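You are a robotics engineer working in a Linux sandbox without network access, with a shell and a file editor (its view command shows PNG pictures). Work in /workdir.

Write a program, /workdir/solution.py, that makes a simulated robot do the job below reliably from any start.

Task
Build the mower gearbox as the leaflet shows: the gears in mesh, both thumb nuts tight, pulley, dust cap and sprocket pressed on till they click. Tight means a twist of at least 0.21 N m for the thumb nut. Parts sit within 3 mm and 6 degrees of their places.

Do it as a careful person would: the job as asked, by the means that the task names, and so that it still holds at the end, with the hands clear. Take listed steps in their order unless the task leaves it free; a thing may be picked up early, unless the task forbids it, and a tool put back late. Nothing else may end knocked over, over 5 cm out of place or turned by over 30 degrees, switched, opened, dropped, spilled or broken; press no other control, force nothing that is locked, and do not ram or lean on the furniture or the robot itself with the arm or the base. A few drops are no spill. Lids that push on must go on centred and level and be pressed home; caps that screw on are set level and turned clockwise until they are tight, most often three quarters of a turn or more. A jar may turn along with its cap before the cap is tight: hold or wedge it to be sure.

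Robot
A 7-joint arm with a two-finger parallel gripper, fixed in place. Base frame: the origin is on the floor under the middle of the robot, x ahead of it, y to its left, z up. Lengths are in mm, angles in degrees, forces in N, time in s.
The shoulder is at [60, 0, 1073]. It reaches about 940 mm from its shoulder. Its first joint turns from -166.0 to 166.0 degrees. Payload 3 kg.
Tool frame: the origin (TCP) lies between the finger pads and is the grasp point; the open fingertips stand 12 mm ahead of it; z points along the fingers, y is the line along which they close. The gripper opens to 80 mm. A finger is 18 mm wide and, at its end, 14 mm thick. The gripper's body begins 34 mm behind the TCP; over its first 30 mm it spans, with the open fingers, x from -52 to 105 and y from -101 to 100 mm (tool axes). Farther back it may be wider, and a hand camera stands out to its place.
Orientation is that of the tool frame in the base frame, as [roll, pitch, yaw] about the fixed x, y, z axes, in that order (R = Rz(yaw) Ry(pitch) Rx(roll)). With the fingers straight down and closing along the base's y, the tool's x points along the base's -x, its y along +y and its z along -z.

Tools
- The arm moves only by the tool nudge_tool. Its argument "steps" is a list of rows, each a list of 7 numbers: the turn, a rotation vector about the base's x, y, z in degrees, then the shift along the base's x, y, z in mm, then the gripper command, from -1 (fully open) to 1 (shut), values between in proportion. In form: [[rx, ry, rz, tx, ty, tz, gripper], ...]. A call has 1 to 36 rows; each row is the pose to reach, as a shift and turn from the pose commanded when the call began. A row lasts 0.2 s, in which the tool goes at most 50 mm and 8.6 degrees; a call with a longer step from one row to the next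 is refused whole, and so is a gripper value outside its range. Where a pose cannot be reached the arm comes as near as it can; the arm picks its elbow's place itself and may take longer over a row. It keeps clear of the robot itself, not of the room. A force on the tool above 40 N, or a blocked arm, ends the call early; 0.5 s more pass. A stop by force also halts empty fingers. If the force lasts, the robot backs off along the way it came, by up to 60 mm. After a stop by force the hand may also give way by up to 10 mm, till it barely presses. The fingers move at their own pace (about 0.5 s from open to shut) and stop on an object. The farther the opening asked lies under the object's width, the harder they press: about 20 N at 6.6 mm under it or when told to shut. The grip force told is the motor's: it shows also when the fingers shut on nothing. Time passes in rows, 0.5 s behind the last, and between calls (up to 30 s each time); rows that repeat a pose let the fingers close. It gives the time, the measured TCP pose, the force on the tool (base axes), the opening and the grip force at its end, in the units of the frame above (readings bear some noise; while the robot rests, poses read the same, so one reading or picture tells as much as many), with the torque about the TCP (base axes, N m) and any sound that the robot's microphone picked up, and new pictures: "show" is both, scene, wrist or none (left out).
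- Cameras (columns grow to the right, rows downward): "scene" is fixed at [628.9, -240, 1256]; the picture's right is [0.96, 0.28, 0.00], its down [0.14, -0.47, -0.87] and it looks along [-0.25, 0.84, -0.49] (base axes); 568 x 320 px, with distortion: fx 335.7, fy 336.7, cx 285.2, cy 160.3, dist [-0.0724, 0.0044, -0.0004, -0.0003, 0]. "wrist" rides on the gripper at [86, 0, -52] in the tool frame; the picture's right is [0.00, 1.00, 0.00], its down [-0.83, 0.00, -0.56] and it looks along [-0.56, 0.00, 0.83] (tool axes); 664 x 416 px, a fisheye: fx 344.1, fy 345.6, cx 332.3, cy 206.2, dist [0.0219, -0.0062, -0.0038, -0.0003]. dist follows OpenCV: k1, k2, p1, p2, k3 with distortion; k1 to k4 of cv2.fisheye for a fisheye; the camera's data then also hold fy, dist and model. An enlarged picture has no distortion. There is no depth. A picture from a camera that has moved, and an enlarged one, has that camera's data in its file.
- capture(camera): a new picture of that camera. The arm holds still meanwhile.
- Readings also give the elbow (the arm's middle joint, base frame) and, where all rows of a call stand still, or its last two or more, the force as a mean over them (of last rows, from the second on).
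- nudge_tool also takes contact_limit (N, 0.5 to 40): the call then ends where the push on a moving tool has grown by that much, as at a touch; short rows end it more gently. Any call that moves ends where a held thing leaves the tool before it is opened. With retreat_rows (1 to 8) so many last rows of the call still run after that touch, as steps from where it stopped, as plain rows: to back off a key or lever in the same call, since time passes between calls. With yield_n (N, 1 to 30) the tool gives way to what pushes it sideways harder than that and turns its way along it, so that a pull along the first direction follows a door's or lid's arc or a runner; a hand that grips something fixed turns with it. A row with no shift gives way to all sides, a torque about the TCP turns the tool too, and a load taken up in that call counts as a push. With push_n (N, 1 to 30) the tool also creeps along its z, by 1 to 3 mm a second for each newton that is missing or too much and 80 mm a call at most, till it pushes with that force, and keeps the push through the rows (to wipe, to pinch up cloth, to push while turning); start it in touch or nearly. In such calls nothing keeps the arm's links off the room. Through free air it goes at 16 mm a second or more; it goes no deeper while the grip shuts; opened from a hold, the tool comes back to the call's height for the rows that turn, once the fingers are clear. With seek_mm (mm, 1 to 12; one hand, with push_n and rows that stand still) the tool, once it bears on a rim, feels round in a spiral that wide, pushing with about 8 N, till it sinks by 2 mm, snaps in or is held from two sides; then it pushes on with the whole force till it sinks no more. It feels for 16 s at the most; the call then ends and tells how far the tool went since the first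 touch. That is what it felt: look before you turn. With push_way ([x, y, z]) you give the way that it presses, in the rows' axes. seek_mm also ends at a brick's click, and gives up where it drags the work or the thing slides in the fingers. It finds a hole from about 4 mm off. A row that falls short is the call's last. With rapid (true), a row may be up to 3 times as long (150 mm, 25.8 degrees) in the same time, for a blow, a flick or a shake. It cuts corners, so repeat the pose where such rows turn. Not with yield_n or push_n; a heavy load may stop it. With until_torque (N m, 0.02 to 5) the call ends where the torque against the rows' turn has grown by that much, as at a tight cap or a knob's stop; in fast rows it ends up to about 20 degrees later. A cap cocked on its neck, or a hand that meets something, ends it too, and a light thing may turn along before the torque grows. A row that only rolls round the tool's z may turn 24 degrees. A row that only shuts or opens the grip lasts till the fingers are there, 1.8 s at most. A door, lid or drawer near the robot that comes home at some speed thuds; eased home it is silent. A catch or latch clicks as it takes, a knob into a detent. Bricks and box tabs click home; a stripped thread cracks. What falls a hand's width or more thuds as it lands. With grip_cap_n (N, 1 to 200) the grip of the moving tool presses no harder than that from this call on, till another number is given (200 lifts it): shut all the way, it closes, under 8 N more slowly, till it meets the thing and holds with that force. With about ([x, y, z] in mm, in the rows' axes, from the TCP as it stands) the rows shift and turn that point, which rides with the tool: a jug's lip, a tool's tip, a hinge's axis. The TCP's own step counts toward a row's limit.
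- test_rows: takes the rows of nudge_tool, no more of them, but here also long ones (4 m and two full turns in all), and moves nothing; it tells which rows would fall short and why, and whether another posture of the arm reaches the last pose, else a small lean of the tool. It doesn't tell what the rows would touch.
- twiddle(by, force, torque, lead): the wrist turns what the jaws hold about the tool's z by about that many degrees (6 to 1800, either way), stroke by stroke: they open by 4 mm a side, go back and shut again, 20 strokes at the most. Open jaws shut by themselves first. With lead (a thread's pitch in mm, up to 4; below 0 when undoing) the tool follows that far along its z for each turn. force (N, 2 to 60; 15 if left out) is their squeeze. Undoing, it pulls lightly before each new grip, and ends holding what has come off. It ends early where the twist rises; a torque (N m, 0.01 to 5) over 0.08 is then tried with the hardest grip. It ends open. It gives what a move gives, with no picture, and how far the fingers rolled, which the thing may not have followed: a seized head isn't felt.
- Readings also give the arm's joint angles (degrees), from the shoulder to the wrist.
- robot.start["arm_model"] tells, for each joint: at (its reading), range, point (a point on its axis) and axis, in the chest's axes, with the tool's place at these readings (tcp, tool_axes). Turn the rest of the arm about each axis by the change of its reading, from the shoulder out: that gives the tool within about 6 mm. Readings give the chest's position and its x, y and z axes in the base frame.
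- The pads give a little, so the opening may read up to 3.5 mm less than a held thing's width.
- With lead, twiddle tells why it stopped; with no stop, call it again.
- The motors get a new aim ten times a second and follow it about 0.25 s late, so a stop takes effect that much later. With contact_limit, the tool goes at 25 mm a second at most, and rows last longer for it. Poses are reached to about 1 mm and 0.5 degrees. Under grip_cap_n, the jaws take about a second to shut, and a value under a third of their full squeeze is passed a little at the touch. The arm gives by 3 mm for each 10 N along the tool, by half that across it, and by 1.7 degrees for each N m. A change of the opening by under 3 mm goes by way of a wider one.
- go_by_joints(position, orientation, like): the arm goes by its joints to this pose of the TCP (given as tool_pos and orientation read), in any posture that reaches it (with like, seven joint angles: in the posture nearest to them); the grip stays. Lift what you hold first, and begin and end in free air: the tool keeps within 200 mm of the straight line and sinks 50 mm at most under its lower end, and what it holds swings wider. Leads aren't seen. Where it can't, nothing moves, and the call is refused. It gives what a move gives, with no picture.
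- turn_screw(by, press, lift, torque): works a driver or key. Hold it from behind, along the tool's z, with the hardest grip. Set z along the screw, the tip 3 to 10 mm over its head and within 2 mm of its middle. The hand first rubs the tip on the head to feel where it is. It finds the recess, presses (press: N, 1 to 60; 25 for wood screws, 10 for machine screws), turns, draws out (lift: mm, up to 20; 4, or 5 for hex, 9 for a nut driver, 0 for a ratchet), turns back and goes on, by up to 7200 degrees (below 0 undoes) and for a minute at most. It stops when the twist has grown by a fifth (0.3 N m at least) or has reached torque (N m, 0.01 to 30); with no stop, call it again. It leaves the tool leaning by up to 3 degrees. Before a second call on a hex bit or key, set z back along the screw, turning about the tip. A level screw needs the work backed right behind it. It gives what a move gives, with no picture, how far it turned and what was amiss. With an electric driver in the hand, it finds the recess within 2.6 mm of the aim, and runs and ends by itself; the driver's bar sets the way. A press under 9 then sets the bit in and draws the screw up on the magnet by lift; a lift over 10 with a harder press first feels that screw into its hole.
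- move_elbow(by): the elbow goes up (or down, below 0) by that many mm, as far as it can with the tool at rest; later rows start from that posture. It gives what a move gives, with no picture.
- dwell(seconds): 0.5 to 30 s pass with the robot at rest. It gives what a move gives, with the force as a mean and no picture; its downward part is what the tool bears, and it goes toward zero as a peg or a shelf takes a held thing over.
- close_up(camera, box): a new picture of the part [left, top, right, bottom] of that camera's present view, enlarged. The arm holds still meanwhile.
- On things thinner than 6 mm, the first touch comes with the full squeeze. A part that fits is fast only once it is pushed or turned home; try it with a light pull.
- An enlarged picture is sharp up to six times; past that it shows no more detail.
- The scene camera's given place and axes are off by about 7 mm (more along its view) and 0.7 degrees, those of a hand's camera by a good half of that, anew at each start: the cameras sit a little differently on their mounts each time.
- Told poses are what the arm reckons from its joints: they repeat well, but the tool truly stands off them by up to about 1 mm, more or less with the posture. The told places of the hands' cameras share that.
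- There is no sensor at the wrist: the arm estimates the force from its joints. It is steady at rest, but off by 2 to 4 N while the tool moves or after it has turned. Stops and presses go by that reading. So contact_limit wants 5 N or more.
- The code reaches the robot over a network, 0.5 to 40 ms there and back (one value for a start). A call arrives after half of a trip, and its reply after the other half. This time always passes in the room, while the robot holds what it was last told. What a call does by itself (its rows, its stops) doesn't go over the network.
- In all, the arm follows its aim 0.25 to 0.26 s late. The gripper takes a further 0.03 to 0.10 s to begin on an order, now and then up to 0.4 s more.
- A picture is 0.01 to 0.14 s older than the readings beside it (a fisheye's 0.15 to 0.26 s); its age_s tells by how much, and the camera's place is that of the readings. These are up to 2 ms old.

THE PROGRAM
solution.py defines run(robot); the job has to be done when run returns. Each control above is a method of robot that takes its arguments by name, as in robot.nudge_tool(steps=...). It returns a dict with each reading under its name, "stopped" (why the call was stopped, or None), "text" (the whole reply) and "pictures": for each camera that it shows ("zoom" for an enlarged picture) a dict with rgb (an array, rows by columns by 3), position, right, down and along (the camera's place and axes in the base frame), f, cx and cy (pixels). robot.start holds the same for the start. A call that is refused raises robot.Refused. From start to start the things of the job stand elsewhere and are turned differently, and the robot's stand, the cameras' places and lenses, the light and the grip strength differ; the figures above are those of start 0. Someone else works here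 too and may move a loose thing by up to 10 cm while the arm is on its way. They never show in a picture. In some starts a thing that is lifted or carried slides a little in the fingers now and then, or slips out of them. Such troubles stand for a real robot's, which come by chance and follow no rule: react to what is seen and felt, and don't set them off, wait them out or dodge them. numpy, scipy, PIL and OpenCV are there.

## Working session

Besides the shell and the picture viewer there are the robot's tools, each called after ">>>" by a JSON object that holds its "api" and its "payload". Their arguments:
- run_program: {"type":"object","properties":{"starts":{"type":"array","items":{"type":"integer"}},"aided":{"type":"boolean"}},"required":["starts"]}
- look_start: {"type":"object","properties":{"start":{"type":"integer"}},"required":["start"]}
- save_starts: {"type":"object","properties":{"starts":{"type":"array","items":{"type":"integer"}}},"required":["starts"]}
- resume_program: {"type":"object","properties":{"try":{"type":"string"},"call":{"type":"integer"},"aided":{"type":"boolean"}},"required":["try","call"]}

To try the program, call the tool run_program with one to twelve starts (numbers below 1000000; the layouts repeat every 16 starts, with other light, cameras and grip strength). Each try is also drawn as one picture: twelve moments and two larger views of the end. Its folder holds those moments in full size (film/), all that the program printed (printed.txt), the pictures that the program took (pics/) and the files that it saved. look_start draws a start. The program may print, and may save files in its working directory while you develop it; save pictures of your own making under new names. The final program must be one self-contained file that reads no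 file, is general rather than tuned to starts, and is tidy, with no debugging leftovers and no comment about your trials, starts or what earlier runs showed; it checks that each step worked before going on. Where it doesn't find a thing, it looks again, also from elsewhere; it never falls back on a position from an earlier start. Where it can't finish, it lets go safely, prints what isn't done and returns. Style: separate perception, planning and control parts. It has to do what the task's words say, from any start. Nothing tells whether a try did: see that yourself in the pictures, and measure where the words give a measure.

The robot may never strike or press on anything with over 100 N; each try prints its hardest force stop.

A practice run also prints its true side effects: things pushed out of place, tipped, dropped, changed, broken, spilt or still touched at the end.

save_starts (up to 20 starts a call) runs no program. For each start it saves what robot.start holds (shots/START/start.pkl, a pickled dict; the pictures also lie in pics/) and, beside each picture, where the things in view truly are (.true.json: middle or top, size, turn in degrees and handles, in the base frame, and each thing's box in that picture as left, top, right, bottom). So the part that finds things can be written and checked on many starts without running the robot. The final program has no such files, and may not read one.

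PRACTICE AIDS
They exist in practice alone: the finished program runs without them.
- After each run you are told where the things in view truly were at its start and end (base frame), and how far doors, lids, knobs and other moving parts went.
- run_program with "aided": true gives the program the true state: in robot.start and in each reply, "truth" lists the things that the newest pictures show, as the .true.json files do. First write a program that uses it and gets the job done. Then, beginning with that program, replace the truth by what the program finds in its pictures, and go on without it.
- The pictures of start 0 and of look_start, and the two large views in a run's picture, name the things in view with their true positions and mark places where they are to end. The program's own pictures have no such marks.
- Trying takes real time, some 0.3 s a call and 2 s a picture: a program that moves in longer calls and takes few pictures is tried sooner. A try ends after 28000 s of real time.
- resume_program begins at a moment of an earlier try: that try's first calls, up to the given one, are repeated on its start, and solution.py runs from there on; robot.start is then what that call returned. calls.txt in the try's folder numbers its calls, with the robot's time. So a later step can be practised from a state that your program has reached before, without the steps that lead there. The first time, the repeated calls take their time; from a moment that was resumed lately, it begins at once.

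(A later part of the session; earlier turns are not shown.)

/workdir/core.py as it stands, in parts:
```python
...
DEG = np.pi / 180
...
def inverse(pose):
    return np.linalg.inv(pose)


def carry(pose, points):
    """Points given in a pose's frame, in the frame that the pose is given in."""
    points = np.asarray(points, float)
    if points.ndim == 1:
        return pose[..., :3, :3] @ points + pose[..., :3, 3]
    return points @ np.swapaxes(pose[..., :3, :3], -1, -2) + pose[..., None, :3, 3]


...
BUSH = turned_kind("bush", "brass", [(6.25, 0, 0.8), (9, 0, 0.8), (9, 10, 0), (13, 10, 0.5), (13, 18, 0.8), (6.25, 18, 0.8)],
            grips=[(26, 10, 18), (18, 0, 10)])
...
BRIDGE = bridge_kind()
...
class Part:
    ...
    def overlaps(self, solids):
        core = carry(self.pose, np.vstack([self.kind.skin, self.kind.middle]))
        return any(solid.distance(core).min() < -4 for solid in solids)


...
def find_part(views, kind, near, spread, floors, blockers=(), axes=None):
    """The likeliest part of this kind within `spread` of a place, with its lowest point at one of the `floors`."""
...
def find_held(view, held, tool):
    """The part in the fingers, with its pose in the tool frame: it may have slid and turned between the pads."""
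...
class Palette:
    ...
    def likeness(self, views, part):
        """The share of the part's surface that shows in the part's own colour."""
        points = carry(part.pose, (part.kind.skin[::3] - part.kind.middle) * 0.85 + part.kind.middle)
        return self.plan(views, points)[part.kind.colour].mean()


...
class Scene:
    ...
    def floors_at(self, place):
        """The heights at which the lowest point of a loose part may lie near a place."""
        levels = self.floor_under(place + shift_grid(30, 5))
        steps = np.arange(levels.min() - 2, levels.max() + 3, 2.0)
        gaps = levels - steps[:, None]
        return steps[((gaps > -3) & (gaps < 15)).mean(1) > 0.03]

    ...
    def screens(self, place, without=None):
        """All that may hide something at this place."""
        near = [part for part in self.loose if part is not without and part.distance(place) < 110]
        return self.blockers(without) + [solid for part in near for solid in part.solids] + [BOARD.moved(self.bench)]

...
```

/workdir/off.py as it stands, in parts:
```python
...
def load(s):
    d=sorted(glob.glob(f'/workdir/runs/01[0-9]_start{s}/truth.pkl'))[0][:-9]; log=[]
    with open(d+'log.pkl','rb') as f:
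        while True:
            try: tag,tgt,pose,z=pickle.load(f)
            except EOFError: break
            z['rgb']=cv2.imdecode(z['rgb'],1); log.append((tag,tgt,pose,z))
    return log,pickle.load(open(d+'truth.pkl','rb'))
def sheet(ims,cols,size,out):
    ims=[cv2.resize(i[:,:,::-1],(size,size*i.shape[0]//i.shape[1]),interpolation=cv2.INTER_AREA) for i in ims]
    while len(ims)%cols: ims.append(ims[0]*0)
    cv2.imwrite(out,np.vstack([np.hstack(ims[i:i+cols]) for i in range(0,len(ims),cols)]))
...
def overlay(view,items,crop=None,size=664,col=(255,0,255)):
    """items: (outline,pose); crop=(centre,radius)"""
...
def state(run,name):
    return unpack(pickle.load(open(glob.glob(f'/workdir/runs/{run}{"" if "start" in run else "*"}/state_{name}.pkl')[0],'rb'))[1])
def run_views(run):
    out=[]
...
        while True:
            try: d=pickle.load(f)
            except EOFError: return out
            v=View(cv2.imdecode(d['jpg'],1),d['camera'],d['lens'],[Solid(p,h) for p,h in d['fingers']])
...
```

```bash
cd /workdir && grep -h -E "^(transfer|locate)" runs/021_start*/log.txt | awk '/^locate/{n=$2} /^transfer/{gsub(/[\[\]]/," "); print n,$2,$3,$6}' | sort | uniq -c | awk '{printf "%s %s L%s w%s z%s; ",$1,$2,$3,$4,$5}'; echo; grep -v -E "^#|== state" runs/021_start102/log.txt | sed -n '/pillar at -100/,$p' | cut -c1-120 | grep -v -E "^(mate|gap)" | head -70
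```

```text
7 bridge L0 w40 z13.25; 1 bridge L0 w40 z17.; 2 bush L-10 w26 z19.5; 5 bush L-125 w18 z-6.75; 1 bush L-15 w26 z20.75; 1 bush L-175 w18 z-4.25; 3 bush L-180 w18 z-3.; 1 bush L-35 w26 z19.5; 48 bush L0 w26 z24.5; 1 bush L15 w26 z20.75; 2 bush L15 w26 z22.; 1 bush L175 w18 z-4.25; 1 bush L20 w26 z20.75; 4 bush L45 w26 z22.; 1 bush L60 w26 z19.5; 1 double L-10 w12 z61.5; 1 double L-15 w12 z61.5; 1 double L-25 w12 z64.; 1 double L-65 w12 z62.75; 7 double L0 w12 z60.25; 1 dust L-130 w20 z2.; 1 dust L-40 w20 z19.5; 5 dust L0 w20 z14.5; 1 dust L0 w20 z27.; 1 dust L150 w20 z2.; 1 large L-10 w12 z61.5; 1 large L-15 w12 z61.5; 1 large L-5 w12 z60.25; 1 large L-55 w12 z64.; 1 large L-85 w12 z59.; 4 large L0 w12 z60.25; 15 pillar L0 w20 z28.25; 1 pillar L65 w20 z32.; 2 pinion L-10 w12 z61.5; 1 pinion L-5 w12 z60.25; 5 pinion L0 w12 z60.25; 1 pulley L-15 w50 z20.25; 1 pulley L0 w50 z12.75; 4 pulley L0 w50 z15.25; 1 pulley L0 w50 z17.75; 4 sprocket L0 w50 z16.; 1 sprocket L0 w50 z19.75; 2 sprocket L0 w50 z22.25; 1 sprocket L25 w50 z21.; 1 thumb L-130 w28 z1.5; 1 thumb L-40 w28 z19.; 1 thumb L-5 w28 z19.; 11 thumb L0 w28 z16.5; 1 thumb L0 w28 z19.; 
===== pillar at -100 mm along the base, 22 mm over the board
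locate pillar [330.  67.  20.] [-0.28 -0.19  0.73] 0.78 0 2
transfer 0 20 [ 0.    0.   28.25] 0.7 0.3 None
TROUBLE the part slipped out of the fingers
locate pillar [ 175. -176.   20.] [ 0.17 -0.11 -0.14] 0.78 0 2
transfer 0 20 [ 0.    0.   28.25] 0.7 0.3 None
held [-0.   -0.88  0.1 ] [0.   0.01 0.  ] 0.67 193
seated [-0.08  0.01  0.41] 0.2 0.85 252
===== pillar at +100 mm along the base, 22 mm over the board
locate pillar [331.  67.  20.] [ 0.02  0.11 -0.07] 0.78 0 2
transfer 0 20 [ 0.    0.   28.25] 0.7 0.6 None
held [-0.01  1.04 -0.04] [ 0.01 -0.    0.  ] 0.73 193
seated [-0.42  0.49  0.1 ] 0.2 0.81 229
===== bridge plate at +0 mm along the base, 62 mm over the board
locate bridge plate [   0. -150.   17.] [-0.06  0.05  0.19] 0.81 0 2
transfer 0 40 [ 0.    0.   13.25] 1.7 0.4 None
held [-0.02 -0.53 -0.33] [-0.01  0.    0.  ] 0.93 112
seated [0.32 0.44 0.31] 0.1 0.82 191
===== bush at -45 mm along the base, 62 mm over the board
locate bush [-215. -172.    9.] [ 0.64 -0.47 -0.81] 0.81 0 2
transfer 0 26 [ 0.   0.  24.5] 2.7 0.2 None
held [-0.02 -0.78 -0.33] [ 0. -0.  0.] 0.76 252
seated [-0.25  0.18  1.11] 0.8 0.82 229
===== bush at -0 mm along the base, 62 mm over the board
locate bush [-32. 118.  -5.] [-0.05 -0.08 -0.26] 0.76 0 2
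transfer 15 26 [ 0.  0. 22.] 3.4 1.4 0
locate bush [-181. -139.    9.] [0.31 1.57 0.11] 0.79 1 2
transfer 0 26 [ 0.   0.  24.5] 2.7 0.3 None
held [-0.02 -0.54  0.24] [0.   0.01 0.  ] 0.76 259
seated [-0.03  0.24  0.42] 0.1 0.84 230
===== bush at +45 mm along the base, 62 mm over the board
locate bush [  21. -248.   -5.] [ 0.01 -0.57 -0.93] 0.81 180 2
transfer -175 18 [ 0.    0.   -4.25] 19.0 1.3 180
locate bush [210. -80.   9.] [ 0.08 -0.1   0.08] 0.71 180 2
transfer -125 18 [ 3.75  0.   -6.75] 18.1 2.7 90
locate bush [210. -80.  13.] [0. 0. 0.] 1.0 90 0
```

```bash
cd /workdir && export OMP_NUM_THREADS=1 OPENBLAS_NUM_THREADS=1; sed -n '/^def run_views/,$p' off.py; grep -n -A14 "transfer -125" runs/021_start102/log.txt | cut -c1-200; cat > t23.py <<'E'
from off import *
V=run_views('021_start102'); b=state('021_start102','done11'); S=b.scene
P=carry(S.bench,(210,-84,11))
k=[i for i,v in enumerate(V) if 'take' in v.tag][-1]
vs=[v for v in V[k+1:k+7]]
for v in vs: print(v.tag,v.n,[ (t['centre'],t['tilt']) for t in (v.truth or []) if 'bush' in t['name'] and np.linalg.norm(t['centre']-P)<40])
sheet([overlay(v,[],(P,45),400) for v in vs],3,400,'v/a.png')
pickle.dump(k,open('v/k.pkl','wb'))
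E
timeout 200 python3 t23.py
```

```text
def run_views(run):
    out=[]
    with open(glob.glob(f'/workdir/runs/{run}{"" if "start" in run else "*"}/views.pkl')[0],'rb') as f:
        while True:
            try: d=pickle.load(f)
            except EOFError: return out
            v=View(cv2.imdecode(d['jpg'],1),d['camera'],d['lens'],[Solid(p,h) for p,h in d['fingers']])
            v.truth=d.get('truth'); v.n,v.tag,v.tool,v.target,v.held=d['n'],d['tag'],d['tool'],d['target'],unpack(d['held']); out.append(v)
def show_scene(S):
    print('bench',S.bench[:3,3],round(heading_of(S.bench[:3,0])/DEG,2),'leaflet',None if S.leaflet is None else carry(inverse(S.bench),S.leaflet[:3,3]).round())
    print('; '.join(f'{p.kind.name[:5]} {carry(inverse(S.bench),p.middle).round().astype(int)} t{p.tilt/DEG:.0f} s{p.support:.2f}' for p in S.loose))
373:transfer -125 18 [ 3.75  0.   -6.75] 18.1 2.7 90
374-#474 953s nudge_1  p=[205.3 -75.3 119.7] F=[ 0.2 -0.5 -3.2] w=31.6 
375-#475 956s go_by_  p=[212.9 -77.5 120.3] F=[ 0.5 -0.8 -1.3] w=31.6 
376-#476 957s nudge_3  p=[212.8 -77.3  59.5] F=[ 0.1  0.6 -0.7] w=31.6 
377-#477 958s nudge_2  p=[212.9 -77.5  59.6] F=[ 0.1  0.5 -1.2] w=31.6 
378-#480 961s nudge_4 {'contact_limit': 9.0} p=[212.8 -77.5  24.6] F=[-0.1 -0.5  0. ] w=31.6 
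379-#481 962s nudge_1  p=[212.7 -77.6  24.4] F=[-0.1 -0.7 -0.2] w=16.4 
380-#482 963s nudge_3  p=[212.1 -77.9  59.4] F=[-0.9 -0.8 -2. ] w=16.4 
381-#483 968s nudge_21  p=[209.7 -95.   50.3] F=[-0.4 -1.9 -1. ] w=16.4 
382-#484 970s nudge_5 {'contact_limit': 9.0} p=[210.1 -94.9  28.4] F=[ 0.5  0.6 -0.3] w=16.4 
383-#485 972s nudge_9 {'contact_limit': 6} p=[210.2 -94.9  20.4] F=[-0.4  0.   1.3] w=16.4 stopped in row 6: the force on the tool changed by as much as was asked; the commanded pose now lies on the r
384-#486 972s nudge_1  p=[210.1 -95.   21.3] F=[-0.4  0.1  0. ] w=16.4 
385-#487 975s nudge_10  p=[210.1 -95.   21.1] F=[-0.2  0.4  0.1] w=24.8 
386-#488 976s nudge_1  p=[210.  -95.   21.1] F=[-0.2  0.4  0.4] w=31.6 
387-#489 978s nudge_3  p=[209.7 -95.2  64. ] F=[ 0.3 -0.  -0.3] w=31.6 Traceback (most recent call last):
  File "/workdir/t23.py", line 7, in <module>
    sheet([overlay(v,[],(P,45),400) for v in vs],3,400,'v/a.png')
    ~~~~~^^^^^^^^^^^^^^^^^^^^^^^^^^^^^^^^^^^^^^^^^^^^^^^^^^^^^^^^
  File "/workdir/off.py", line 28, in sheet
    cv2.imwrite(out,np.vstack([np.hstack(ims[i:i+cols]) for i in range(0,len(ims),cols)]))
                    ~~~~~~~~~^^^^^^^^^^^^^^^^^^^^^^^^^^^^^^^^^^^^^^^^^^^^^^^^^^^^^^^^^^^^
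    return _nx.concatenate(arrs, 0, dtype=dtype, casting=casting)
           ~~~~~~~~~~~~~~~^^^^^^^^^^^^^^^^^^^^^^^^^^^^^^^^^^^^^^^
ValueError: need at least one array to concatenate
```

View /workdir/v/a.png

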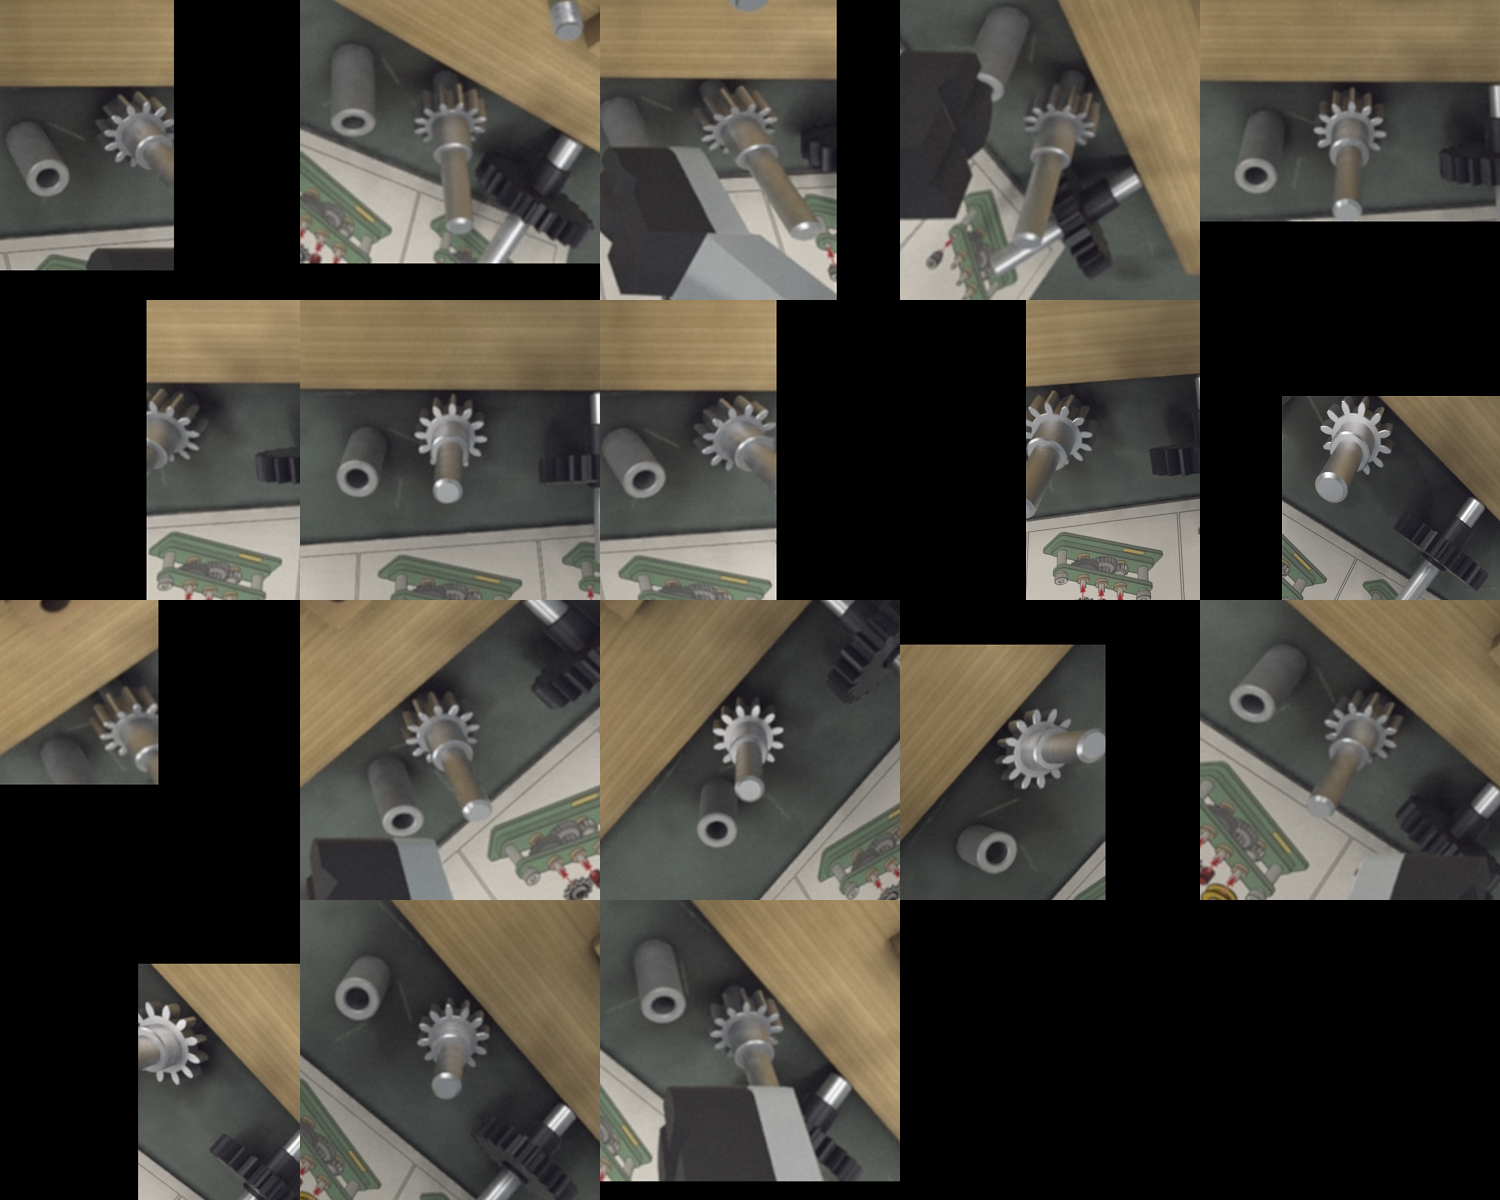

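```bash
cd /workdir && export OMP_NUM_THREADS=1 OPENBLAS_NUM_THREADS=1; sed -i "s/'take' in v.tag/'_last_look' in v.tag/" t23.py; timeout 200 python3 t23.py
```

```text
look/look/near_views/locate 493 [([570.0, 258.0, 765.0], 70)]
look/look/near_views/locate 496 [([570.0, 258.0, 765.0], 70)]
look/look/search/_advance 499 [([570.0, 258.0, 765.0], 70)]
look/look/search/_advance 502 [([570.0, 258.0, 765.0], 70)]
look/look/search/_advance 505 [([570.0, 258.0, 765.0], 70)]
look/look/near_views/locate 508 [([570.0, 258.0, 765.0], 70)]
```

View /workdir/v/a.png

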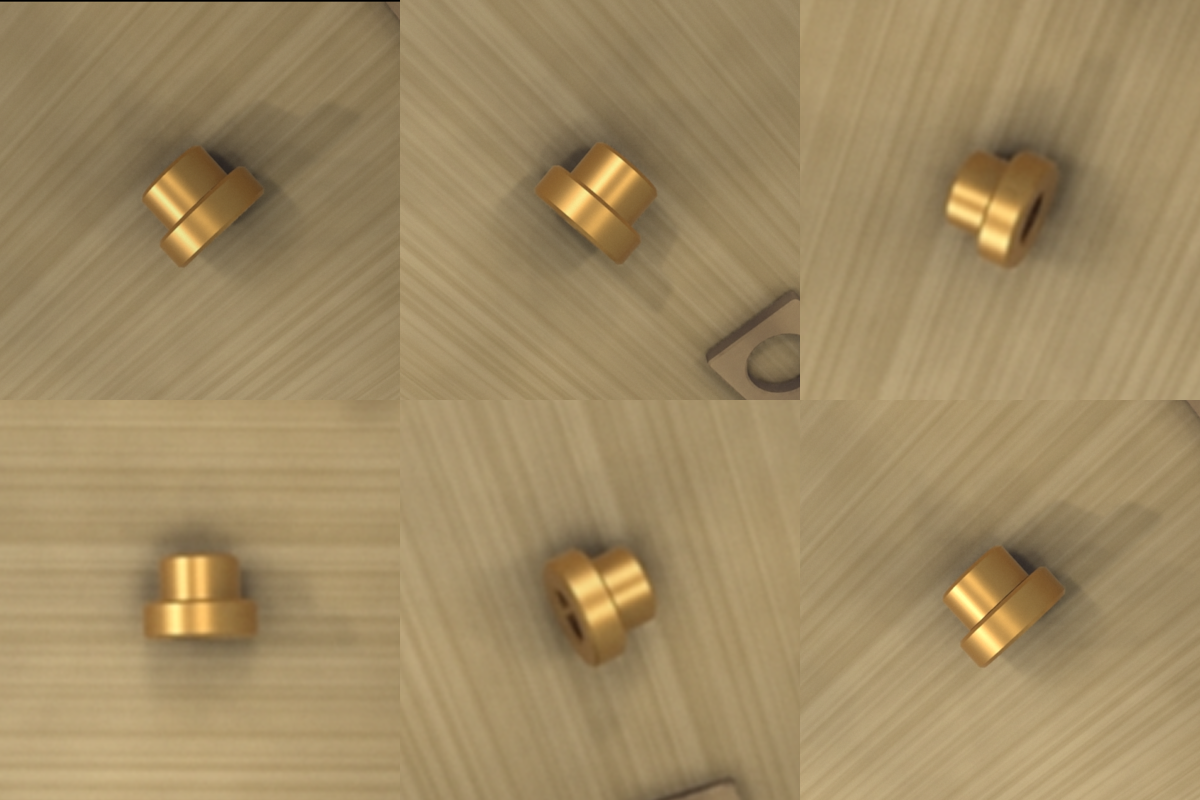

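```bash
cd /workdir && export OMP_NUM_THREADS=1 OPENBLAS_NUM_THREADS=1; cat src/c2_edges.py | sed -n 1,150p; cat > t23.py <<'E'
from off import *
V=run_views('021_start102'); b=state('021_start102','done11'); S=b.scene; pal=b.scout.palette
S.loose=[p for p in S.loose if p.kind is not BUSH]
P=carry(S.bench,(210,-80,13))
k=pickle.load(open('v/k.pkl','rb'))
ims=[]
for vs in (V[k+1:k+3],V[k+3:k+6]):
    p=find_part(vs,BUSH,P,6+.6*BUSH.size,S.floors_at(P),S.screens(P))
    print(carry(inverse(S.bench),p.middle),p.tilt/DEG,p.support,p.length,p.plausible,p.overlaps(S.screens(P)),pal.likeness(vs,p))
    ims+=[overlay(v,[(BUSH.fine,p.pose)],(P,25),400) for v in vs]
sheet(ims,5,300,'v/a.png')
E
timeout 200 python3 t23.py
```

```text
TONE_WEIGHTS = np.float32([1, 2.2, 2.2])


@dataclass
class Matches:
    """Outline points in sight, the way across the edge at each, how far off an edge lies and how clear it is."""

    points: np.ndarray
    across: np.ndarray
    offset: np.ndarray
    clarity: np.ndarray
    grain: float

    def support(self, tolerance=0.35):
        return self.clarity * np.exp(-0.5 * (self.offset / max(tolerance, self.grain)) ** 2)


def match_edges(view, outline, pose, reach, blockers=()):
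    """Looks up to `reach` to both sides of the outline for an edge that runs the same way."""
    points, along, in_sight = outline.seen_from(carry(inverse(pose), view.eye)[None])
    points, along = carry(pose, points[0]), along @ pose[:3, :3].T
    rays = unit(points - view.eye)
    keep = in_sight[0] & (np.linalg.norm(np.cross(rays, along), axis=1) > 0.3)
    keep[keep] = view.shows(points[keep], blockers)
    points, across = points[keep], unit(np.cross(rays, along)[keep])
    grain = abs(view.grain_at(pose[:3, 3]))
    if not keep.any():
        return Matches(points, across, np.zeros(0), np.zeros(0), grain)
    step = max(0.7 * grain, reach / 7)
    offsets = np.arange(-9, 10) * step
    pixels = view.project(points)
    outward, onward = (np.float32(view.project(points + step * way) - pixels)
                       for way in (across, 1.5 * np.cross(across, rays[keep])))
    samples = np.float32(pixels)[:, None] + outward[:, None] * np.arange(-9, 10, dtype=np.float32)[:, None]
    tones = view.tones(np.stack([samples + k * onward[:, None] for k in (-1, 0, 1)]), 0.6 * step / grain)
    mean = (tones[0] + tones[1] + tones[2]) / 3
    rise, drift = (mean[:, 2:] - mean[:, :-2]) ** 2 @ TONE_WEIGHTS, (tones[2] - tones[0])[:, 1:-1] ** 2 @ TONE_WEIGHTS
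    strength = np.sqrt(np.maximum(rise - drift, 0))
    before, middle, after = strength[:, :-2], strength[:, 1:-1], strength[:, 2:]
    clarity = (middle > before) * (middle >= after) * middle ** 2 / (middle ** 2 + 0.05 ** 2)
    places = offsets[2:-2] + step * 0.5 * (after - before) / np.maximum(2 * middle - before - after, 1e-6)
    best = np.argmax(clarity * np.sqrt(middle) * np.exp(-2 * (offsets[2:-2] / reach) ** 2), axis=1)
    rows = np.arange(len(points))
    return Matches(points, across, places[rows, best].clip(-10 * step, 10 * step), clarity[rows, best], grain)


def fit_outline(views, outline, pose, reaches, centre, slack=(20, 20, 20, 0.5, 0.5, 0.5), blockers=()):
    """The pose at which the outline lies best on the pictures' edges.

    `slack` is how far the given pose may be off along, and about, its own axes through `centre`.
    """
    stiffness = np.diag(1 / np.square(slack))
    moved = np.zeros(6)
    for reach in reaches:
        found = [match_edges(view, outline, pose, reach, blockers) for view in views]
        points = carry(inverse(pose), np.vstack([m.points for m in found])) - centre
        across = np.vstack([m.across for m in found]) @ pose[:3, :3]
        offset, clarity = np.hstack([m.offset for m in found]), np.hstack([m.clarity for m in found])
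        rows, change = np.c_[across, np.cross(points, across)], np.zeros(6)
        for width in (reach / 2, reach / 3, reach / 4):
            weighted = rows.T * clarity / (1 + ((offset - rows @ change) / width) ** 2) ** 2
            change = np.linalg.solve(weighted @ rows + stiffness, weighted @ offset - stiffness @ moved)
        moved += change
        pose = pose @ shifted(turned(np.eye(4), change[3:], centre), change[:3])
    return pose


def edge_support(views, outline, pose, blockers=()):
    """The share of the outline in sight that lies on edges, and the length in sight per picture.

    The directions of the edges count about alike, so that a straight line does not pass for a part.
    """
    hits, counts = [], []
    for view in views:
        found = match_edges(view, outline, pose, 0.9, blockers)
        groups = (heading_of(found.across @ view.camera[:3, :3]) % np.pi * 6 / np.pi).astype(int) % 6
        hits.append(np.bincount(groups, found.support(), 6))
        counts.append(np.bincount(groups, minlength=6))
    hits, counts = np.array(hits), np.array(counts)
    weights = np.minimum(counts, counts.mean(1, keepdims=True) * 0.6)
    share = (hits / np.maximum(counts, 1) * weights).sum() / max(weights.sum(), 12)
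    return share, weights.sum() / 0.6 * outline.pitch / len(views)


class Patch:
    """What a view shows round a point, as maps of how near an edge of each direction lies."""

    DIRECTIONS = 8

    def __init__(self, view, centre, radius, grain):
        self.view, self.centre, self.grain = view, centre, grain
        self.depth = np.linalg.norm(centre - view.eye)
        ray = unit(centre - view.eye)
        right = unit(np.cross(view.camera[:3, 1], ray))
        self.axes = np.array([right, np.cross(ray, right), ray])
        self.half = int(radius / grain) + 2
        steps = np.arange(-2 * self.half, 2 * self.half + 1) * grain / 2
        plane = centre + steps[:, None] * self.axes[0] + steps[:, None, None] * self.axes[1]
        tones = view.tones(view.project(plane), 0.3 * grain / view.grain_at(centre))
        dx, dy = (cv2.Sobel(tones, -1, *order, scale=1 / 4) for order in ((1, 0), (0, 1)))
        cosine, sine = (dx * dx - dy * dy) @ TONE_WEIGHTS, 2 * (dx * dy) @ TONE_WEIGHTS
        square, block = np.hypot(cosine, sine) + 1e-9, np.ones((3, 3))
        strength = np.sqrt(square)
        clarity = strength / (strength + 0.08) * ramp(strength / cv2.dilate(strength, block), 0.5, 0.9)
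        clarity *= cv2.erode(np.float32(view.covers(plane)), block, iterations=2)
        angles = np.arange(self.DIRECTIONS, dtype=np.float32) * 2 * np.pi / self.DIRECTIONS
        maps = [clarity * np.maximum((cosine * np.cos(angle) + sine * np.sin(angle)) / square, 0) ** 2 for angle in angles]
        maps = np.array([cv2.GaussianBlur(cv2.dilate(one, block), (0, 0), 1)[::2, ::2] for one in maps])
        self.maps = maps - 0.5 * maps.mean(0)

    def cells(self, points):
        """Where points fall, in cells from the middle."""
        rays = (points - self.view.eye) @ self.axes.T
        return rays[..., :2] / rays[..., 2:] * self.depth / self.grain

    def agreement(self, outline, poses, shifts):
        """For each pose and each shift of it: how well the outline in sight lies on edges."""
        points, along, in_sight = outline.seen_from(carry(inverse(poses), self.view.eye))
        points = carry(poses, points)
        cells = self.cells(points)
        way = self.cells(points + along @ np.swapaxes(poses[:, :3, :3], 1, 2)) - cells
        in_sight &= np.linalg.norm(way, axis=-1) * self.grain > 0.3
        bins = np.round((heading_of(way) / np.pi + 0.5) * self.DIRECTIONS).astype(int) % self.DIRECTIONS
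        slid = np.round(self.cells(self.centre + shifts)).astype(int)
        span = np.abs(slid).max()
        windows = np.lib.stride_tricks.sliding_window_view(
            np.pad(self.maps, ((0, 0), (span, span), (span, span))), (2 * span + 1,) * 2, (1, 2))
        cells = np.clip(np.round(cells).astype(int) + self.half, 0, 2 * self.half)
        sums = [windows[b[s], c[s, 1], c[s, 0]].sum(0) / (s.sum() + 10) for b, c, s in zip(bins, cells, in_sight)]
        return np.array(sums)[:, slid[:, 1] + span, slid[:, 0] + span]


def shift_grid(spread, step, heights=(0,)):
    axis = np.arange(-int(spread / step), int(spread / step) + 1) * step
    shifts = np.stack(np.meshgrid(axis, axis, heights), -1).reshape(-1, 3)
    return shifts[np.hypot(shifts[:, 0], shifts[:, 1]) <= spread + step / 2]


def search_outline(views, outline, poses, shifts, centre, size, grain):
    """Each pose with the shift that suits it best, and how well that suits."""
    radius = size + np.linalg.norm(shifts, axis=1).max() + np.ptp(poses[:, 2, 3]) / 4
    patches = [Patch(view, centre, radius, grain) for view in views]
    best, merit = [], []
    for some in np.array_split(poses, len(poses) // 100 + 1):
        total = sum(patch.agreement(outline, some, shifts) for patch in patches) / len(patches)
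        best.append(shifted(some, shifts[total.argmax(1)]))
        merit.append(total.max(1))
    return np.concatenate(best), np.concatenate(merit)
[210.42 -84.85  11.74] 70.98614364799204 0.753194551210176 76.14 False False 0.9494044237071648
[210.33 -84.65  10.83] 72.16985068628107 0.6215372691813217 140.76000000000002 True False 0.9830140062711304
```

```bash
cd /workdir && for s in 106 100 104 12; do echo "--- $s"; sed -n '/===== thumb nut/,/===== pulley/p' runs/021_start$s/log.txt | grep -E "twiddl|wring|seated|=====" | sed -E "s/\{'by': ([0-9]+).*lead': 1.5\}/\1/; s/F=\[[^]]*\]//; s/STOPPED=.*//; s/; the commanded pose is now the measured one//" | cut -c1-260; done
```

```text
--- 106
===== thumb nut at -100 mm along the base, 72 mm over the board
#588 1218s twiddl 360 p=[-99.2  -0.3  94.4]  w=42.0 mean force: [-0.37, -0.8, 0.47] | fingers rolled: 360.0 | strokes: 4 
seated [-0.63  0.5   5.92] 1.0 0.81 299
#596 1290s twiddl 1080 p=[-99.2  -1.   92.6]  w=42.8 mean force: [-2.26, 0.49, -6.24] | fingers rolled: 1060.0 | strokes: 7 
wring 0.8 0.29 17.2 26.0 stopped in row 9: the torque grew by the amount asked
seated [ 0.09 -0.28  2.2 ] 0.6 0.88 299
===== thumb nut at +100 mm along the base, 72 mm over the board
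#626 1370s twiddl 360 p=[101.1  -1.   96.4]  w=42.0 mean force: [-0.55, 0.95, 1.75] | fingers rolled: 360.0 | strokes: 4 
seated [-0.14 -0.08  6.73] 0.5 0.87 299
#634 1440s twiddl 1080 p=[101.2   0.   92. ]  w=42.8 mean force: [-1.22, 0.18, -4.06] | fingers rolled: 980.0 | strokes: 6 
wring 0.59 0.1 40.0 26.5 None
#639 1510s twiddl 1080 p=[101.3  -0.7  90.6]  w=42.8 mean force: [-0.3, 2.39, -1.49] | fingers rolled: 900.0 | strokes: 6 
wring 0.12 0.12 24.8 26.3 stopped in row 15: the torque grew by the amount asked
seated [ 0.09 -0.13 -0.01] 0.1 0.95 301
===== pulley at -45 mm along the base, 82 mm over the board
--- 100
===== thumb nut at -100 mm along the base, 72 mm over the board
#481 948s twiddl 360 p=[-100.4    1.2   96.2]  w=42.0 mean force: [1.3, 1.63, 0.04] | fingers rolled: 360.0 | strokes: 4 
seated [-0.14 -0.13  6.01] 0.7 0.83 302
#489 1020s twiddl 1080 p=[-100.1    0.9   92.3]  w=42.9 mean force: [-4.0, -3.8, -2.86] | fingers rolled: 1050.0 | strokes: 7 
wring -0.18 -0.26 40.0 22.2 None
#494 1091s twiddl 1080 p=[-101.1    1.5   90.9]  w=42.6 mean force: [0.51, -0.37, -0.59] | fingers rolled: 900.0 | strokes: 6 
wring 0.0 -0.16 39.3 22.2 None
seated [-0.01  0.09  0.21] 0.5 0.92 303
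#505 1172s twiddl 1080 p=[-100.9    1.3   91.8]  w=42.8 mean force: [-0.57, -2.12, -0.65] | fingers rolled: 770.0 | strokes: 7 | stopped: the twist at the wrist rose to the torque asked for 
wring 0.02 0.01 39.3 22.2 stopped in row 20: the torque grew by the amount asked
seated [-0.55 -0.07 -0.29] 0.5 0.86 302
===== thumb nut at +100 mm along the base, 72 mm over the board
#533 1254s twiddl 360 p=[98.7  0.8 94.9]  w=42.0 mean force: [0.93, -0.82, 1.02] | fingers rolled: 360.0 | strokes: 4 
seated [-0.75  0.56  5.86] 1.1 0.78 303
#541 1326s twiddl 1080 p=[99.1  0.8 92.2]  w=42.8 mean force: [-4.23, -3.56, -4.29] | fingers rolled: 1070.0 | strokes: 7 
wring -0.41 -0.32 40.1 22.3 None
#546 1395s twiddl 1080 p=[101.6   1.   90.9]  w=42.6 mean force: [-1.64, -1.33, -1.48] | fingers rolled: 900.0 | strokes: 6 
wring 0.12 -0.09 3.9 22.1 stopped in row 3: the torque grew by the amount asked
seated [-0.04 -0.28 -0.18] 0.4 0.87 305
===== pulley at -45 mm along the base, 82 mm over the board
--- 104
===== thumb nut at -100 mm along the base, 72 mm over the board
#797 1692s twiddl 360 p=[-99.8  -0.9  95.5]  w=42.0 mean force: [0.95, 0.64, -0.08] | fingers rolled: 360.0 | strokes: 4 
seated [-0.55  0.59  6.12] 1.0 0.78 300
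#805 1763s twiddl 1080 p=[-100.4   -0.2   92.9]  w=42.6 mean force: [2.78, -0.39, 0.04] | fingers rolled: 1060.0 | strokes: 7 
wring -0.28 -0.15 40.0 27.9 None
#810 1828s twiddl 1080 p=[-99.6  -0.7  89.9]  w=42.9 mean force: [-1.11, 1.1, -0.99] | fingers rolled: 621.0 | strokes: 6 | stopped: the twist at the wrist rose to the torque asked for 
wring 0.43 -0.25 7.2 26.8 stopped in row 6: the torque grew by the amount asked
seated [-0.16 -0.15 -0.14] 0.6 0.83 301
===== thumb nut at +100 mm along the base, 72 mm over the board
#840 1908s twiddl 360 p=[100.6  -1.4  97.9]  w=42.0 mean force: [0.03, 1.08, -1.18] | fingers rolled: 360.0 | strokes: 4 
seated [-0.11  1.16  5.57] 1.5 0.73 303
#848 1979s twiddl 1080 p=[100.7  -1.   92. ]  w=43.3 mean force: [-0.09, -1.54, -0.95] | fingers rolled: 980.0 | strokes: 6 
wring 0.0 0.0 40.1 27.7 None
#853 2049s twiddl 1080 p=[101.7  -1.5  91.1]  w=42.8 mean force: [1.87, -1.56, -1.17] | fingers rolled: 900.0 | strokes: 6 
wring 0.02 -0.04 0.7 27.5 stopped in row 2: the torque grew by the amount asked
seated [ 0.   -0.52 -0.11] 0.5 0.85 301
===== pulley at -45 mm along the base, 82 mm over the board
--- 12
===== thumb nut at -100 mm along the base, 72 mm over the board
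#453 862s twiddl 360 p=[-100.5   -1.2   92.2]  w=42.2 mean force: [0.51, 0.03, 0.17] | fingers rolled: 360.0 | strokes: 4 
seated [-0.14  0.8   5.6 ] 1.3 0.78 301
#461 933s twiddl 1080 p=[-100.    -0.5   90.4]  w=41.8 mean force: [0.23, 1.5, 0.86] | fingers rolled: 1060.0 | strokes: 7 
wring 0.13 0.24 39.6 23.2 None
#466 1012s twiddl 1080 p=[-100.4   -0.9   88.6]  w=42.9 mean force: [-1.35, -0.51, -0.41] | fingers rolled: 762.0 | strokes: 7 | stopped: the twist at the wrist rose to the torque asked for 
wring -0.1 -0.08 11.1 22.5 stopped in row 8: the torque grew by the amount asked
seated [ 0.33  0.12 -0.43] 0.3 0.87 301
===== thumb nut at +100 mm along the base, 72 mm over the board
#496 1094s twiddl 360 p=[99.5 -2.1 95.2]  w=42.2 mean force: [-1.11, 0.04, -0.4] | fingers rolled: 360.0 | strokes: 4 
seated [ 0.65 -0.5   6.74] 0.2 0.88 301
#504 1167s twiddl 1080 p=[99.3 -1.2 92. ]  w=42.5 mean force: [0.74, 4.04, 1.93] | fingers rolled: 1080.0 | strokes: 7 
wring 0.19 0.08 39.6 23.0 None
#509 1233s twiddl 1080 p=[99.2 -1.2 89.9]  w=42.9 mean force: [1.32, -0.29, -1.74] | fingers rolled: 627.0 | strokes: 6 | stopped: the twist at the wrist rose to the torque asked for 
wring -0.04 -0.2 11.3 23.0 stopped in row 8: the torque grew by the amount asked
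seated [ 0.61 -0.18 -0.02] 0.4 0.87 303
===== pulley at -45 mm along the base, 82 mm over the board
```

```bash
cd /workdir && export OMP_NUM_THREADS=1 OPENBLAS_NUM_THREADS=1
python3 stats.py 021 | cut -c1-200; grep -h -o "KEY=.*" runs/02*/log.txt | sort | uniq -c; grep -B8 "found no way" runs/021_start12/log.txt | cut -c1-260
```

```text
021_start100 bench err [-0.7 -2.3 -0.2] held [-0.01  0.57  0.01] mate [ 0.21 -0.27] seated [ 0.05  0.12 -0.13] gap -0.3
021_start101 bench err [-1.4 -0.3 -0.1] held [0.01 0.99 0.07] mate [-0.08 -0.11] seated [-0.24  0.2   0.37] gap 0.25
021_start102 bench err [-0.3  0.5  0.6] held [-0.02 -0.54  0.  ] mate [-0.21  0.07] seated [-0.03  0.24  0.31] gap 0.2
021_start104 bench err [0.4 0.3 0.6] held [-0.01  0.11 -0.14] mate [-0.21 -0.09] seated [-0.15  0.1   0.13] gap -0.1
021_start106 bench err [-0.3  1.5  0.9] held [-0.01  0.45 -0.3 ] mate [-0.22 -0.29] seated [-0.16  0.19  0.06] gap 0.2
021_start12 bench err [1.3 0.1 0.3] held [-0.01 -0.91  0.47] mate [ 0.56 -0.22] seated [ 0.27  0.23 -0.33] gap -0.4
021_start96 bench err [-0.5 -1.3  0.5] held [-0.01  0.44 -0.06] mate [ 0.32 -0.62] seated [-0.03 -0.02 -0.1 ] gap 0.1
021_start98 bench err [1.3 1.  0.9] held [-0.01 -0.84 -0.01] mate [0.44 0.06] seated [0.22 0.39 0.21] gap -0.2
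('bush', 'held') max dev [0.03 1.49 2.33] tilt [0.03 0.03 0.  ] min support 0.47
('bush', 'gap') 0 -0 -1 -0 0 0 0 10 -0 -0 -0 -0 -1 -1 1 0 -0 6 0 0 -1 -0 -0 -0
('bush', 'seated') z [-0.49 -0.03  0.72] min support 0.81
('pinion', 'held') max dev [0.17 1.12 0.57] tilt [0.02 0.01 0.  ] min support 0.66
('pinion', 'gap') 0 1 1 0 0 1 1 1
('pinion', 'seated') z [0.91 1.21 1.42] min support 0.7
('double', 'held') max dev [0.13 0.89 0.91] tilt [0.01 0.03 0.  ] min support 0.53
('double', 'gap') 0 0 0 0 0 0 1
('double', 'seated') z [-0.41  0.74  1.58] min support 0.65
('large', 'held') max dev [0.16 0.88 1.53] tilt [0.02 0.02 0.  ] min support 0.55
('large', 'gap') 0 1 0 13 -0 0 1
('large', 'seated') z [-0.36 -0.04  0.35] min support 0.65
('pillar', 'held') max dev [0.05 1.32 2.17] tilt [0.06 0.02 0.  ] min support 0.56
('pillar', 'gap') 20 4 0 14 1 4 16 -1 -0 24 -1 0 -0 -1
('pillar', 'seated') z [-0.62  0.06  0.56] min support 0.8
('bridge', 'held') max dev [1.13 0.72 5.38] tilt [0.15 0.01 0.01] min support 0.42
('bridge', 'gap') -10 0 -0 -0 1 -3 1
('bridge', 'seated') z [-0.21  0.21  0.47] min support 0.82
('bush2', 'held') max dev [0.06 1.09 2.55] tilt [0.02 0.02 0.  ] min support 0.72
('bush2', 'gap') -1 -0 -1 1 -0 -0 -0 4 -0 7 3 -1 -0 -1 0 -0 0 0 -0 -0
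('bush2', 'seated') z [-0.68  0.39  1.29] min support 0.81
('thumb', 'held') max dev [0.02 0.95 1.59] tilt [0.01 0.02 0.  ] min support 0.7
('thumb', 'gap') 8 8 8 8 9 9 8 10 8 8 9 9
('thumb', 'seated') z [-0.56  2.2   6.97] min support 0.73
('pulley', 'held') max dev [0.07 1.07 0.99] tilt [0.02 0.02 0.  ] min support 0.58
('pulley', 'gap') -1 0 3 -1 0 15
('pulley', 'seated') z [-0.36 -0.14  0.13] min support 0.77
('dust', 'held') max dev [0.04 0.8  1.35] tilt [0.02 0.01 0.  ] min support 0.61
('dust', 'gap') 1 1 1 0 1 -0
('dust', 'seated') z [-0.74  0.14  0.28] min support 0.87
('sprocket', 'held') max dev [0.03 0.36 1.39] tilt [0.03 0.02 0.  ] min support 0.4
('sprocket', 'gap') -2 -2 -1 -2 -1 -2
('sprocket', 'seated') z [-1.68 -1.6  -1.18] min support 0.48
     33 KEY='snap'
      2 KEY='thud'
      1 KEY='thud, thud, thud'
#540 1304s nudge_2  p=[-45.   -1.5 165.8] F=[ 1.8 -0.7 -1.6] w=57.7 
#541 1307s go_by_  p=[ -57.5 -240.7  165.9] F=[-0.8 -0.1 -1. ] w=57.7 
#542 1308s nudge_3  p=[ -57.3 -240.5  105.6] F=[0.5 0.6 0. ] w=57.7 
#545 1310s nudge_1  p=[ -57.  -241.1  120.3] F=[ 0.1  1.3 -0.7] w=57.7 
#546 1312s go_by_  p=[ -66.7 -240.6  120.6] F=[ 0.6 -0.8 -0.8] w=57.7 
#547 1313s nudge_1  p=[ -67.1 -240.6  105.4] F=[ 0.2  0.1 -1.8] w=57.7 
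locate dust cap [ -63. -246.   -4.] [-0.17  0.06 -0.67] 0.84 180 2
transfer 150 20 [-7.5  0.   2. ] 17.7 2.0 90
TROUBLE the arm found no way
```

```bash
cd /workdir && for s in runs/021_start*; do sed -n '/===== bridge/,/===== bush/p' $s/log.txt | grep -E "^(held|gap|seated)" | tr '\n' ' '; echo $s; done; grep -A22 "found no way" runs/021_start12/log.txt | cut -c1-200; grep -B1 -H "KEY='thud" runs/02*/log.txt | cut -c1-230
```

```text
held [1.13 0.06 0.83] [-0.15  0.    0.01] 0.64 75 gap -9.9 seated [ 0.39 -0.38 -0.13] 0.2 0.86 133 runs/021_start100
runs/021_start101
held [-0.02 -0.53 -0.33] [-0.01  0.    0.  ] 0.93 112 gap 0.3 seated [0.32 0.44 0.31] 0.1 0.82 191 runs/021_start102
held [ 0.01 -0.35 -0.25] [-0.  0.  0.] 0.91 112 gap -0.5 seated [ 0.09  0.65 -0.21] 0.4 0.82 159 runs/021_start104
held [ 0.04 -0.36  0.54] [-0. -0.  0.] 0.9 109 gap -0.5 seated [ 0.02  0.58 -0.06] 0.2 0.9 157 runs/021_start106
held [-0.04 -0.55 -0.59] [ 0.01 -0.    0.  ] 0.87 125 gap 0.6 seated [-0.02  0.47  0.21] 0.2 0.89 180 runs/021_start12
held [ 0.56  0.05 -5.38] [-0.07  0.    0.  ] 0.42 72 gap -3.2 seated [ 0.04 -0.71  0.27] 0.2 0.9 157 runs/021_start96
held [ 0.01 -0.72 -0.48] [ 0.   -0.01  0.  ] 0.86 120 gap 0.9 seated [0.13 0.21 0.47] 0.3 0.85 215 runs/021_start98
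TROUBLE the arm found no way
#550 1338s nudge_1  p=[ -66.5 -240.7  120.2] F=[ 0.7 -0.7 -3.6] w=57.7 
#551 1341s go_by_  p=[ -57.8 -241.   120.1] F=[-0.6 -0.4  0.4] w=57.7 
#552 1342s nudge_1  p=[ -57.2 -240.7  104.5] F=[ 0.8  0.6 -0.2] w=57.7 
#555 1343s nudge_1  p=[ -57.3 -241.2  119.8] F=[ 0.5  0.4 -2.7] w=57.7 
#556 1346s go_by_  p=[ -67.2 -240.7  120.3] F=[ 1.4 -0.7 -2. ] w=57.7 
#557 1347s nudge_1  p=[ -67.3 -240.5  104. ] F=[ 0.4  0.2 -2.7] w=57.7 
locate dust cap [ -63. -246.   -4.] [-0.09 -0.13  0.  ] 0.83 180 2
transfer -130 20 [7.5 0.  2. ] 17.8 1.8 90
#560 1368s nudge_1  p=[ -67.2 -240.7  120.2] F=[ 1.1 -1.6 -1.8] w=57.7 
#561 1370s go_by_  p=[ -69.9 -248.4  120. ] F=[ 1.3 -1.4 -2.5] w=57.7 
#562 1371s nudge_3  p=[ -69.9 -247.7   41.2] F=[ 1.6 -1.  -2. ] w=57.7 
#563 1372s nudge_2  p=[ -69.6 -248.    40.8] F=[ 1.3 -2.1 -2. ] w=33.7 
#566 1375s nudge_4 {'contact_limit': 9.0} p=[ -69.9 -247.9    4.7] F=[-0.8  0.8  0.8] w=33.7 
#567 1377s nudge_1  p=[ -69.9 -247.8    4.7] F=[-0.7  1.8  1. ] w=19.2 
#568 1378s nudge_3  p=[ -69.1 -248.2   41.5] F=[-1.5  1.2  1.2] w=19.2 
#569 1386s nudge_36  p=[235.5 -84.9  50.7] F=[-1.7  1.3  1.6] w=19.2 
#570 1388s nudge_5 {'contact_limit': 9.0} p=[235.2 -85.   28.5] F=[0.8 1.3 0.1] w=19.2 
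#571 1390s nudge_9 {'contact_limit': 6} p=[235.6 -84.9  18.5] F=[1.5 0.4 1.3] w=19.2 stopped in row 7: the force on the tool changed by as much as was asked; the commanded pose now lies on the row's l
#572 1390s nudge_1  p=[235.6 -84.9  19.6] F=[0.1 0.5 1.2] w=19.2 
#573 1393s nudge_10  p=[235.7 -85.   19.6] F=[0.1 0.1 0.7] w=24.1 
#574 1394s nudge_1  p=[235.7 -85.   19.6] F=[ 0.5 -0.2  1. ] w=34.0 
#575 1395s nudge_4  p=[235.3 -85.2  63.9] F=[ 0.1 -0.4 -0.7] w=34.0 
runs/020_start1/log.txt-#255 426s nudge_4  p=[-244.6  -89.9  119.9] F=[ 0.7 -0.  -4.6] w=11.8 
runs/020_start1/log.txt:#256 428s nudge_3  p=[-245.5  -89.7  194.1] F=[-0.6  0.1  0.8] w=0.0 heard: thud | stopped in row 3: the held thing left the tool; the commanded pose is now the measured one KEY='thud'
--
runs/020_start10/log.txt-#873 1502s nudge_4  p=[-210.1 -174.7  149.9] F=[-0.5  0.8 -0.8] w=25.0 
runs/020_start10/log.txt:#874 1507s go_by_  p=[ 478.5 -176.   150.2] F=[-2.4 -1.7 -1.3] w=0.0 heard: thud KEY='thud'
--
runs/020_start10/log.txt-TROUBLE the part slipped out of the fingers
runs/020_start10/log.txt:#876 1510s go_by_  p=[ 460.1 -177.7  226.2] F=[-6.1 -2.4 -1.7] w=0.0 heard: thud, thud, thud KEY='thud, thud, thud'
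```

```bash
cd /workdir && export OMP_NUM_THREADS=1 OPENBLAS_NUM_THREADS=1; cat > t24.py <<'E'
from off import *
ims=[]
for r in ('021_start100','021_start96','021_start98'):
    V=run_views(r); v=[v for v in V if '_line_up' in v.tag and v.held.kind is BRIDGE][0]
    h=find_held(v,v.held,v.tool)
    t=[t for t in v.truth if 'bridge' in t['name']]
    print(r,h.middle-v.held.middle,h.axis-v.held.axis,h.support,[(x['centre'],x['tilt']) for x in t],carry(v.tool,v.held.middle),carry(v.tool,h.middle),v.held.middle)
    ims+=[overlay(v,[(BRIDGE.fine,v.tool@v.held.pose)]),overlay(v,[(BRIDGE.fine,v.tool@h.pose)])]
sheet(ims[::2]+ims[1::2],3,500,'v/a.png')
E
timeout 300 python3 t24.py
```

```text
021_start100 [1.13 0.06 0.83] [-0.15  0.    0.01] 0.6410207196989288 [([443.0, 572.0, 897.0], 0)] [443.38 570.84 888.51] [444.14 569.99 887.67] [-0.16  0.    8.49]
021_start96 [ 0.56  0.05 -5.38] [-0.07  0.    0.  ] 0.42131029637200673 [([444.0, 572.0, 898.0], 0)] [444.57 572.05 889.48] [444.91 571.63 894.86] [-0.09  0.    8.12]
021_start98 [ 0.01 -0.72 -0.48] [ 0.   -0.01  0.  ] 0.8645705076776095 [([411.0, 538.0, 889.0], 0)] [411.25 537.55 890.  ] [411.77 538.05 890.48] [-0.03  0.    8.1 ]
```

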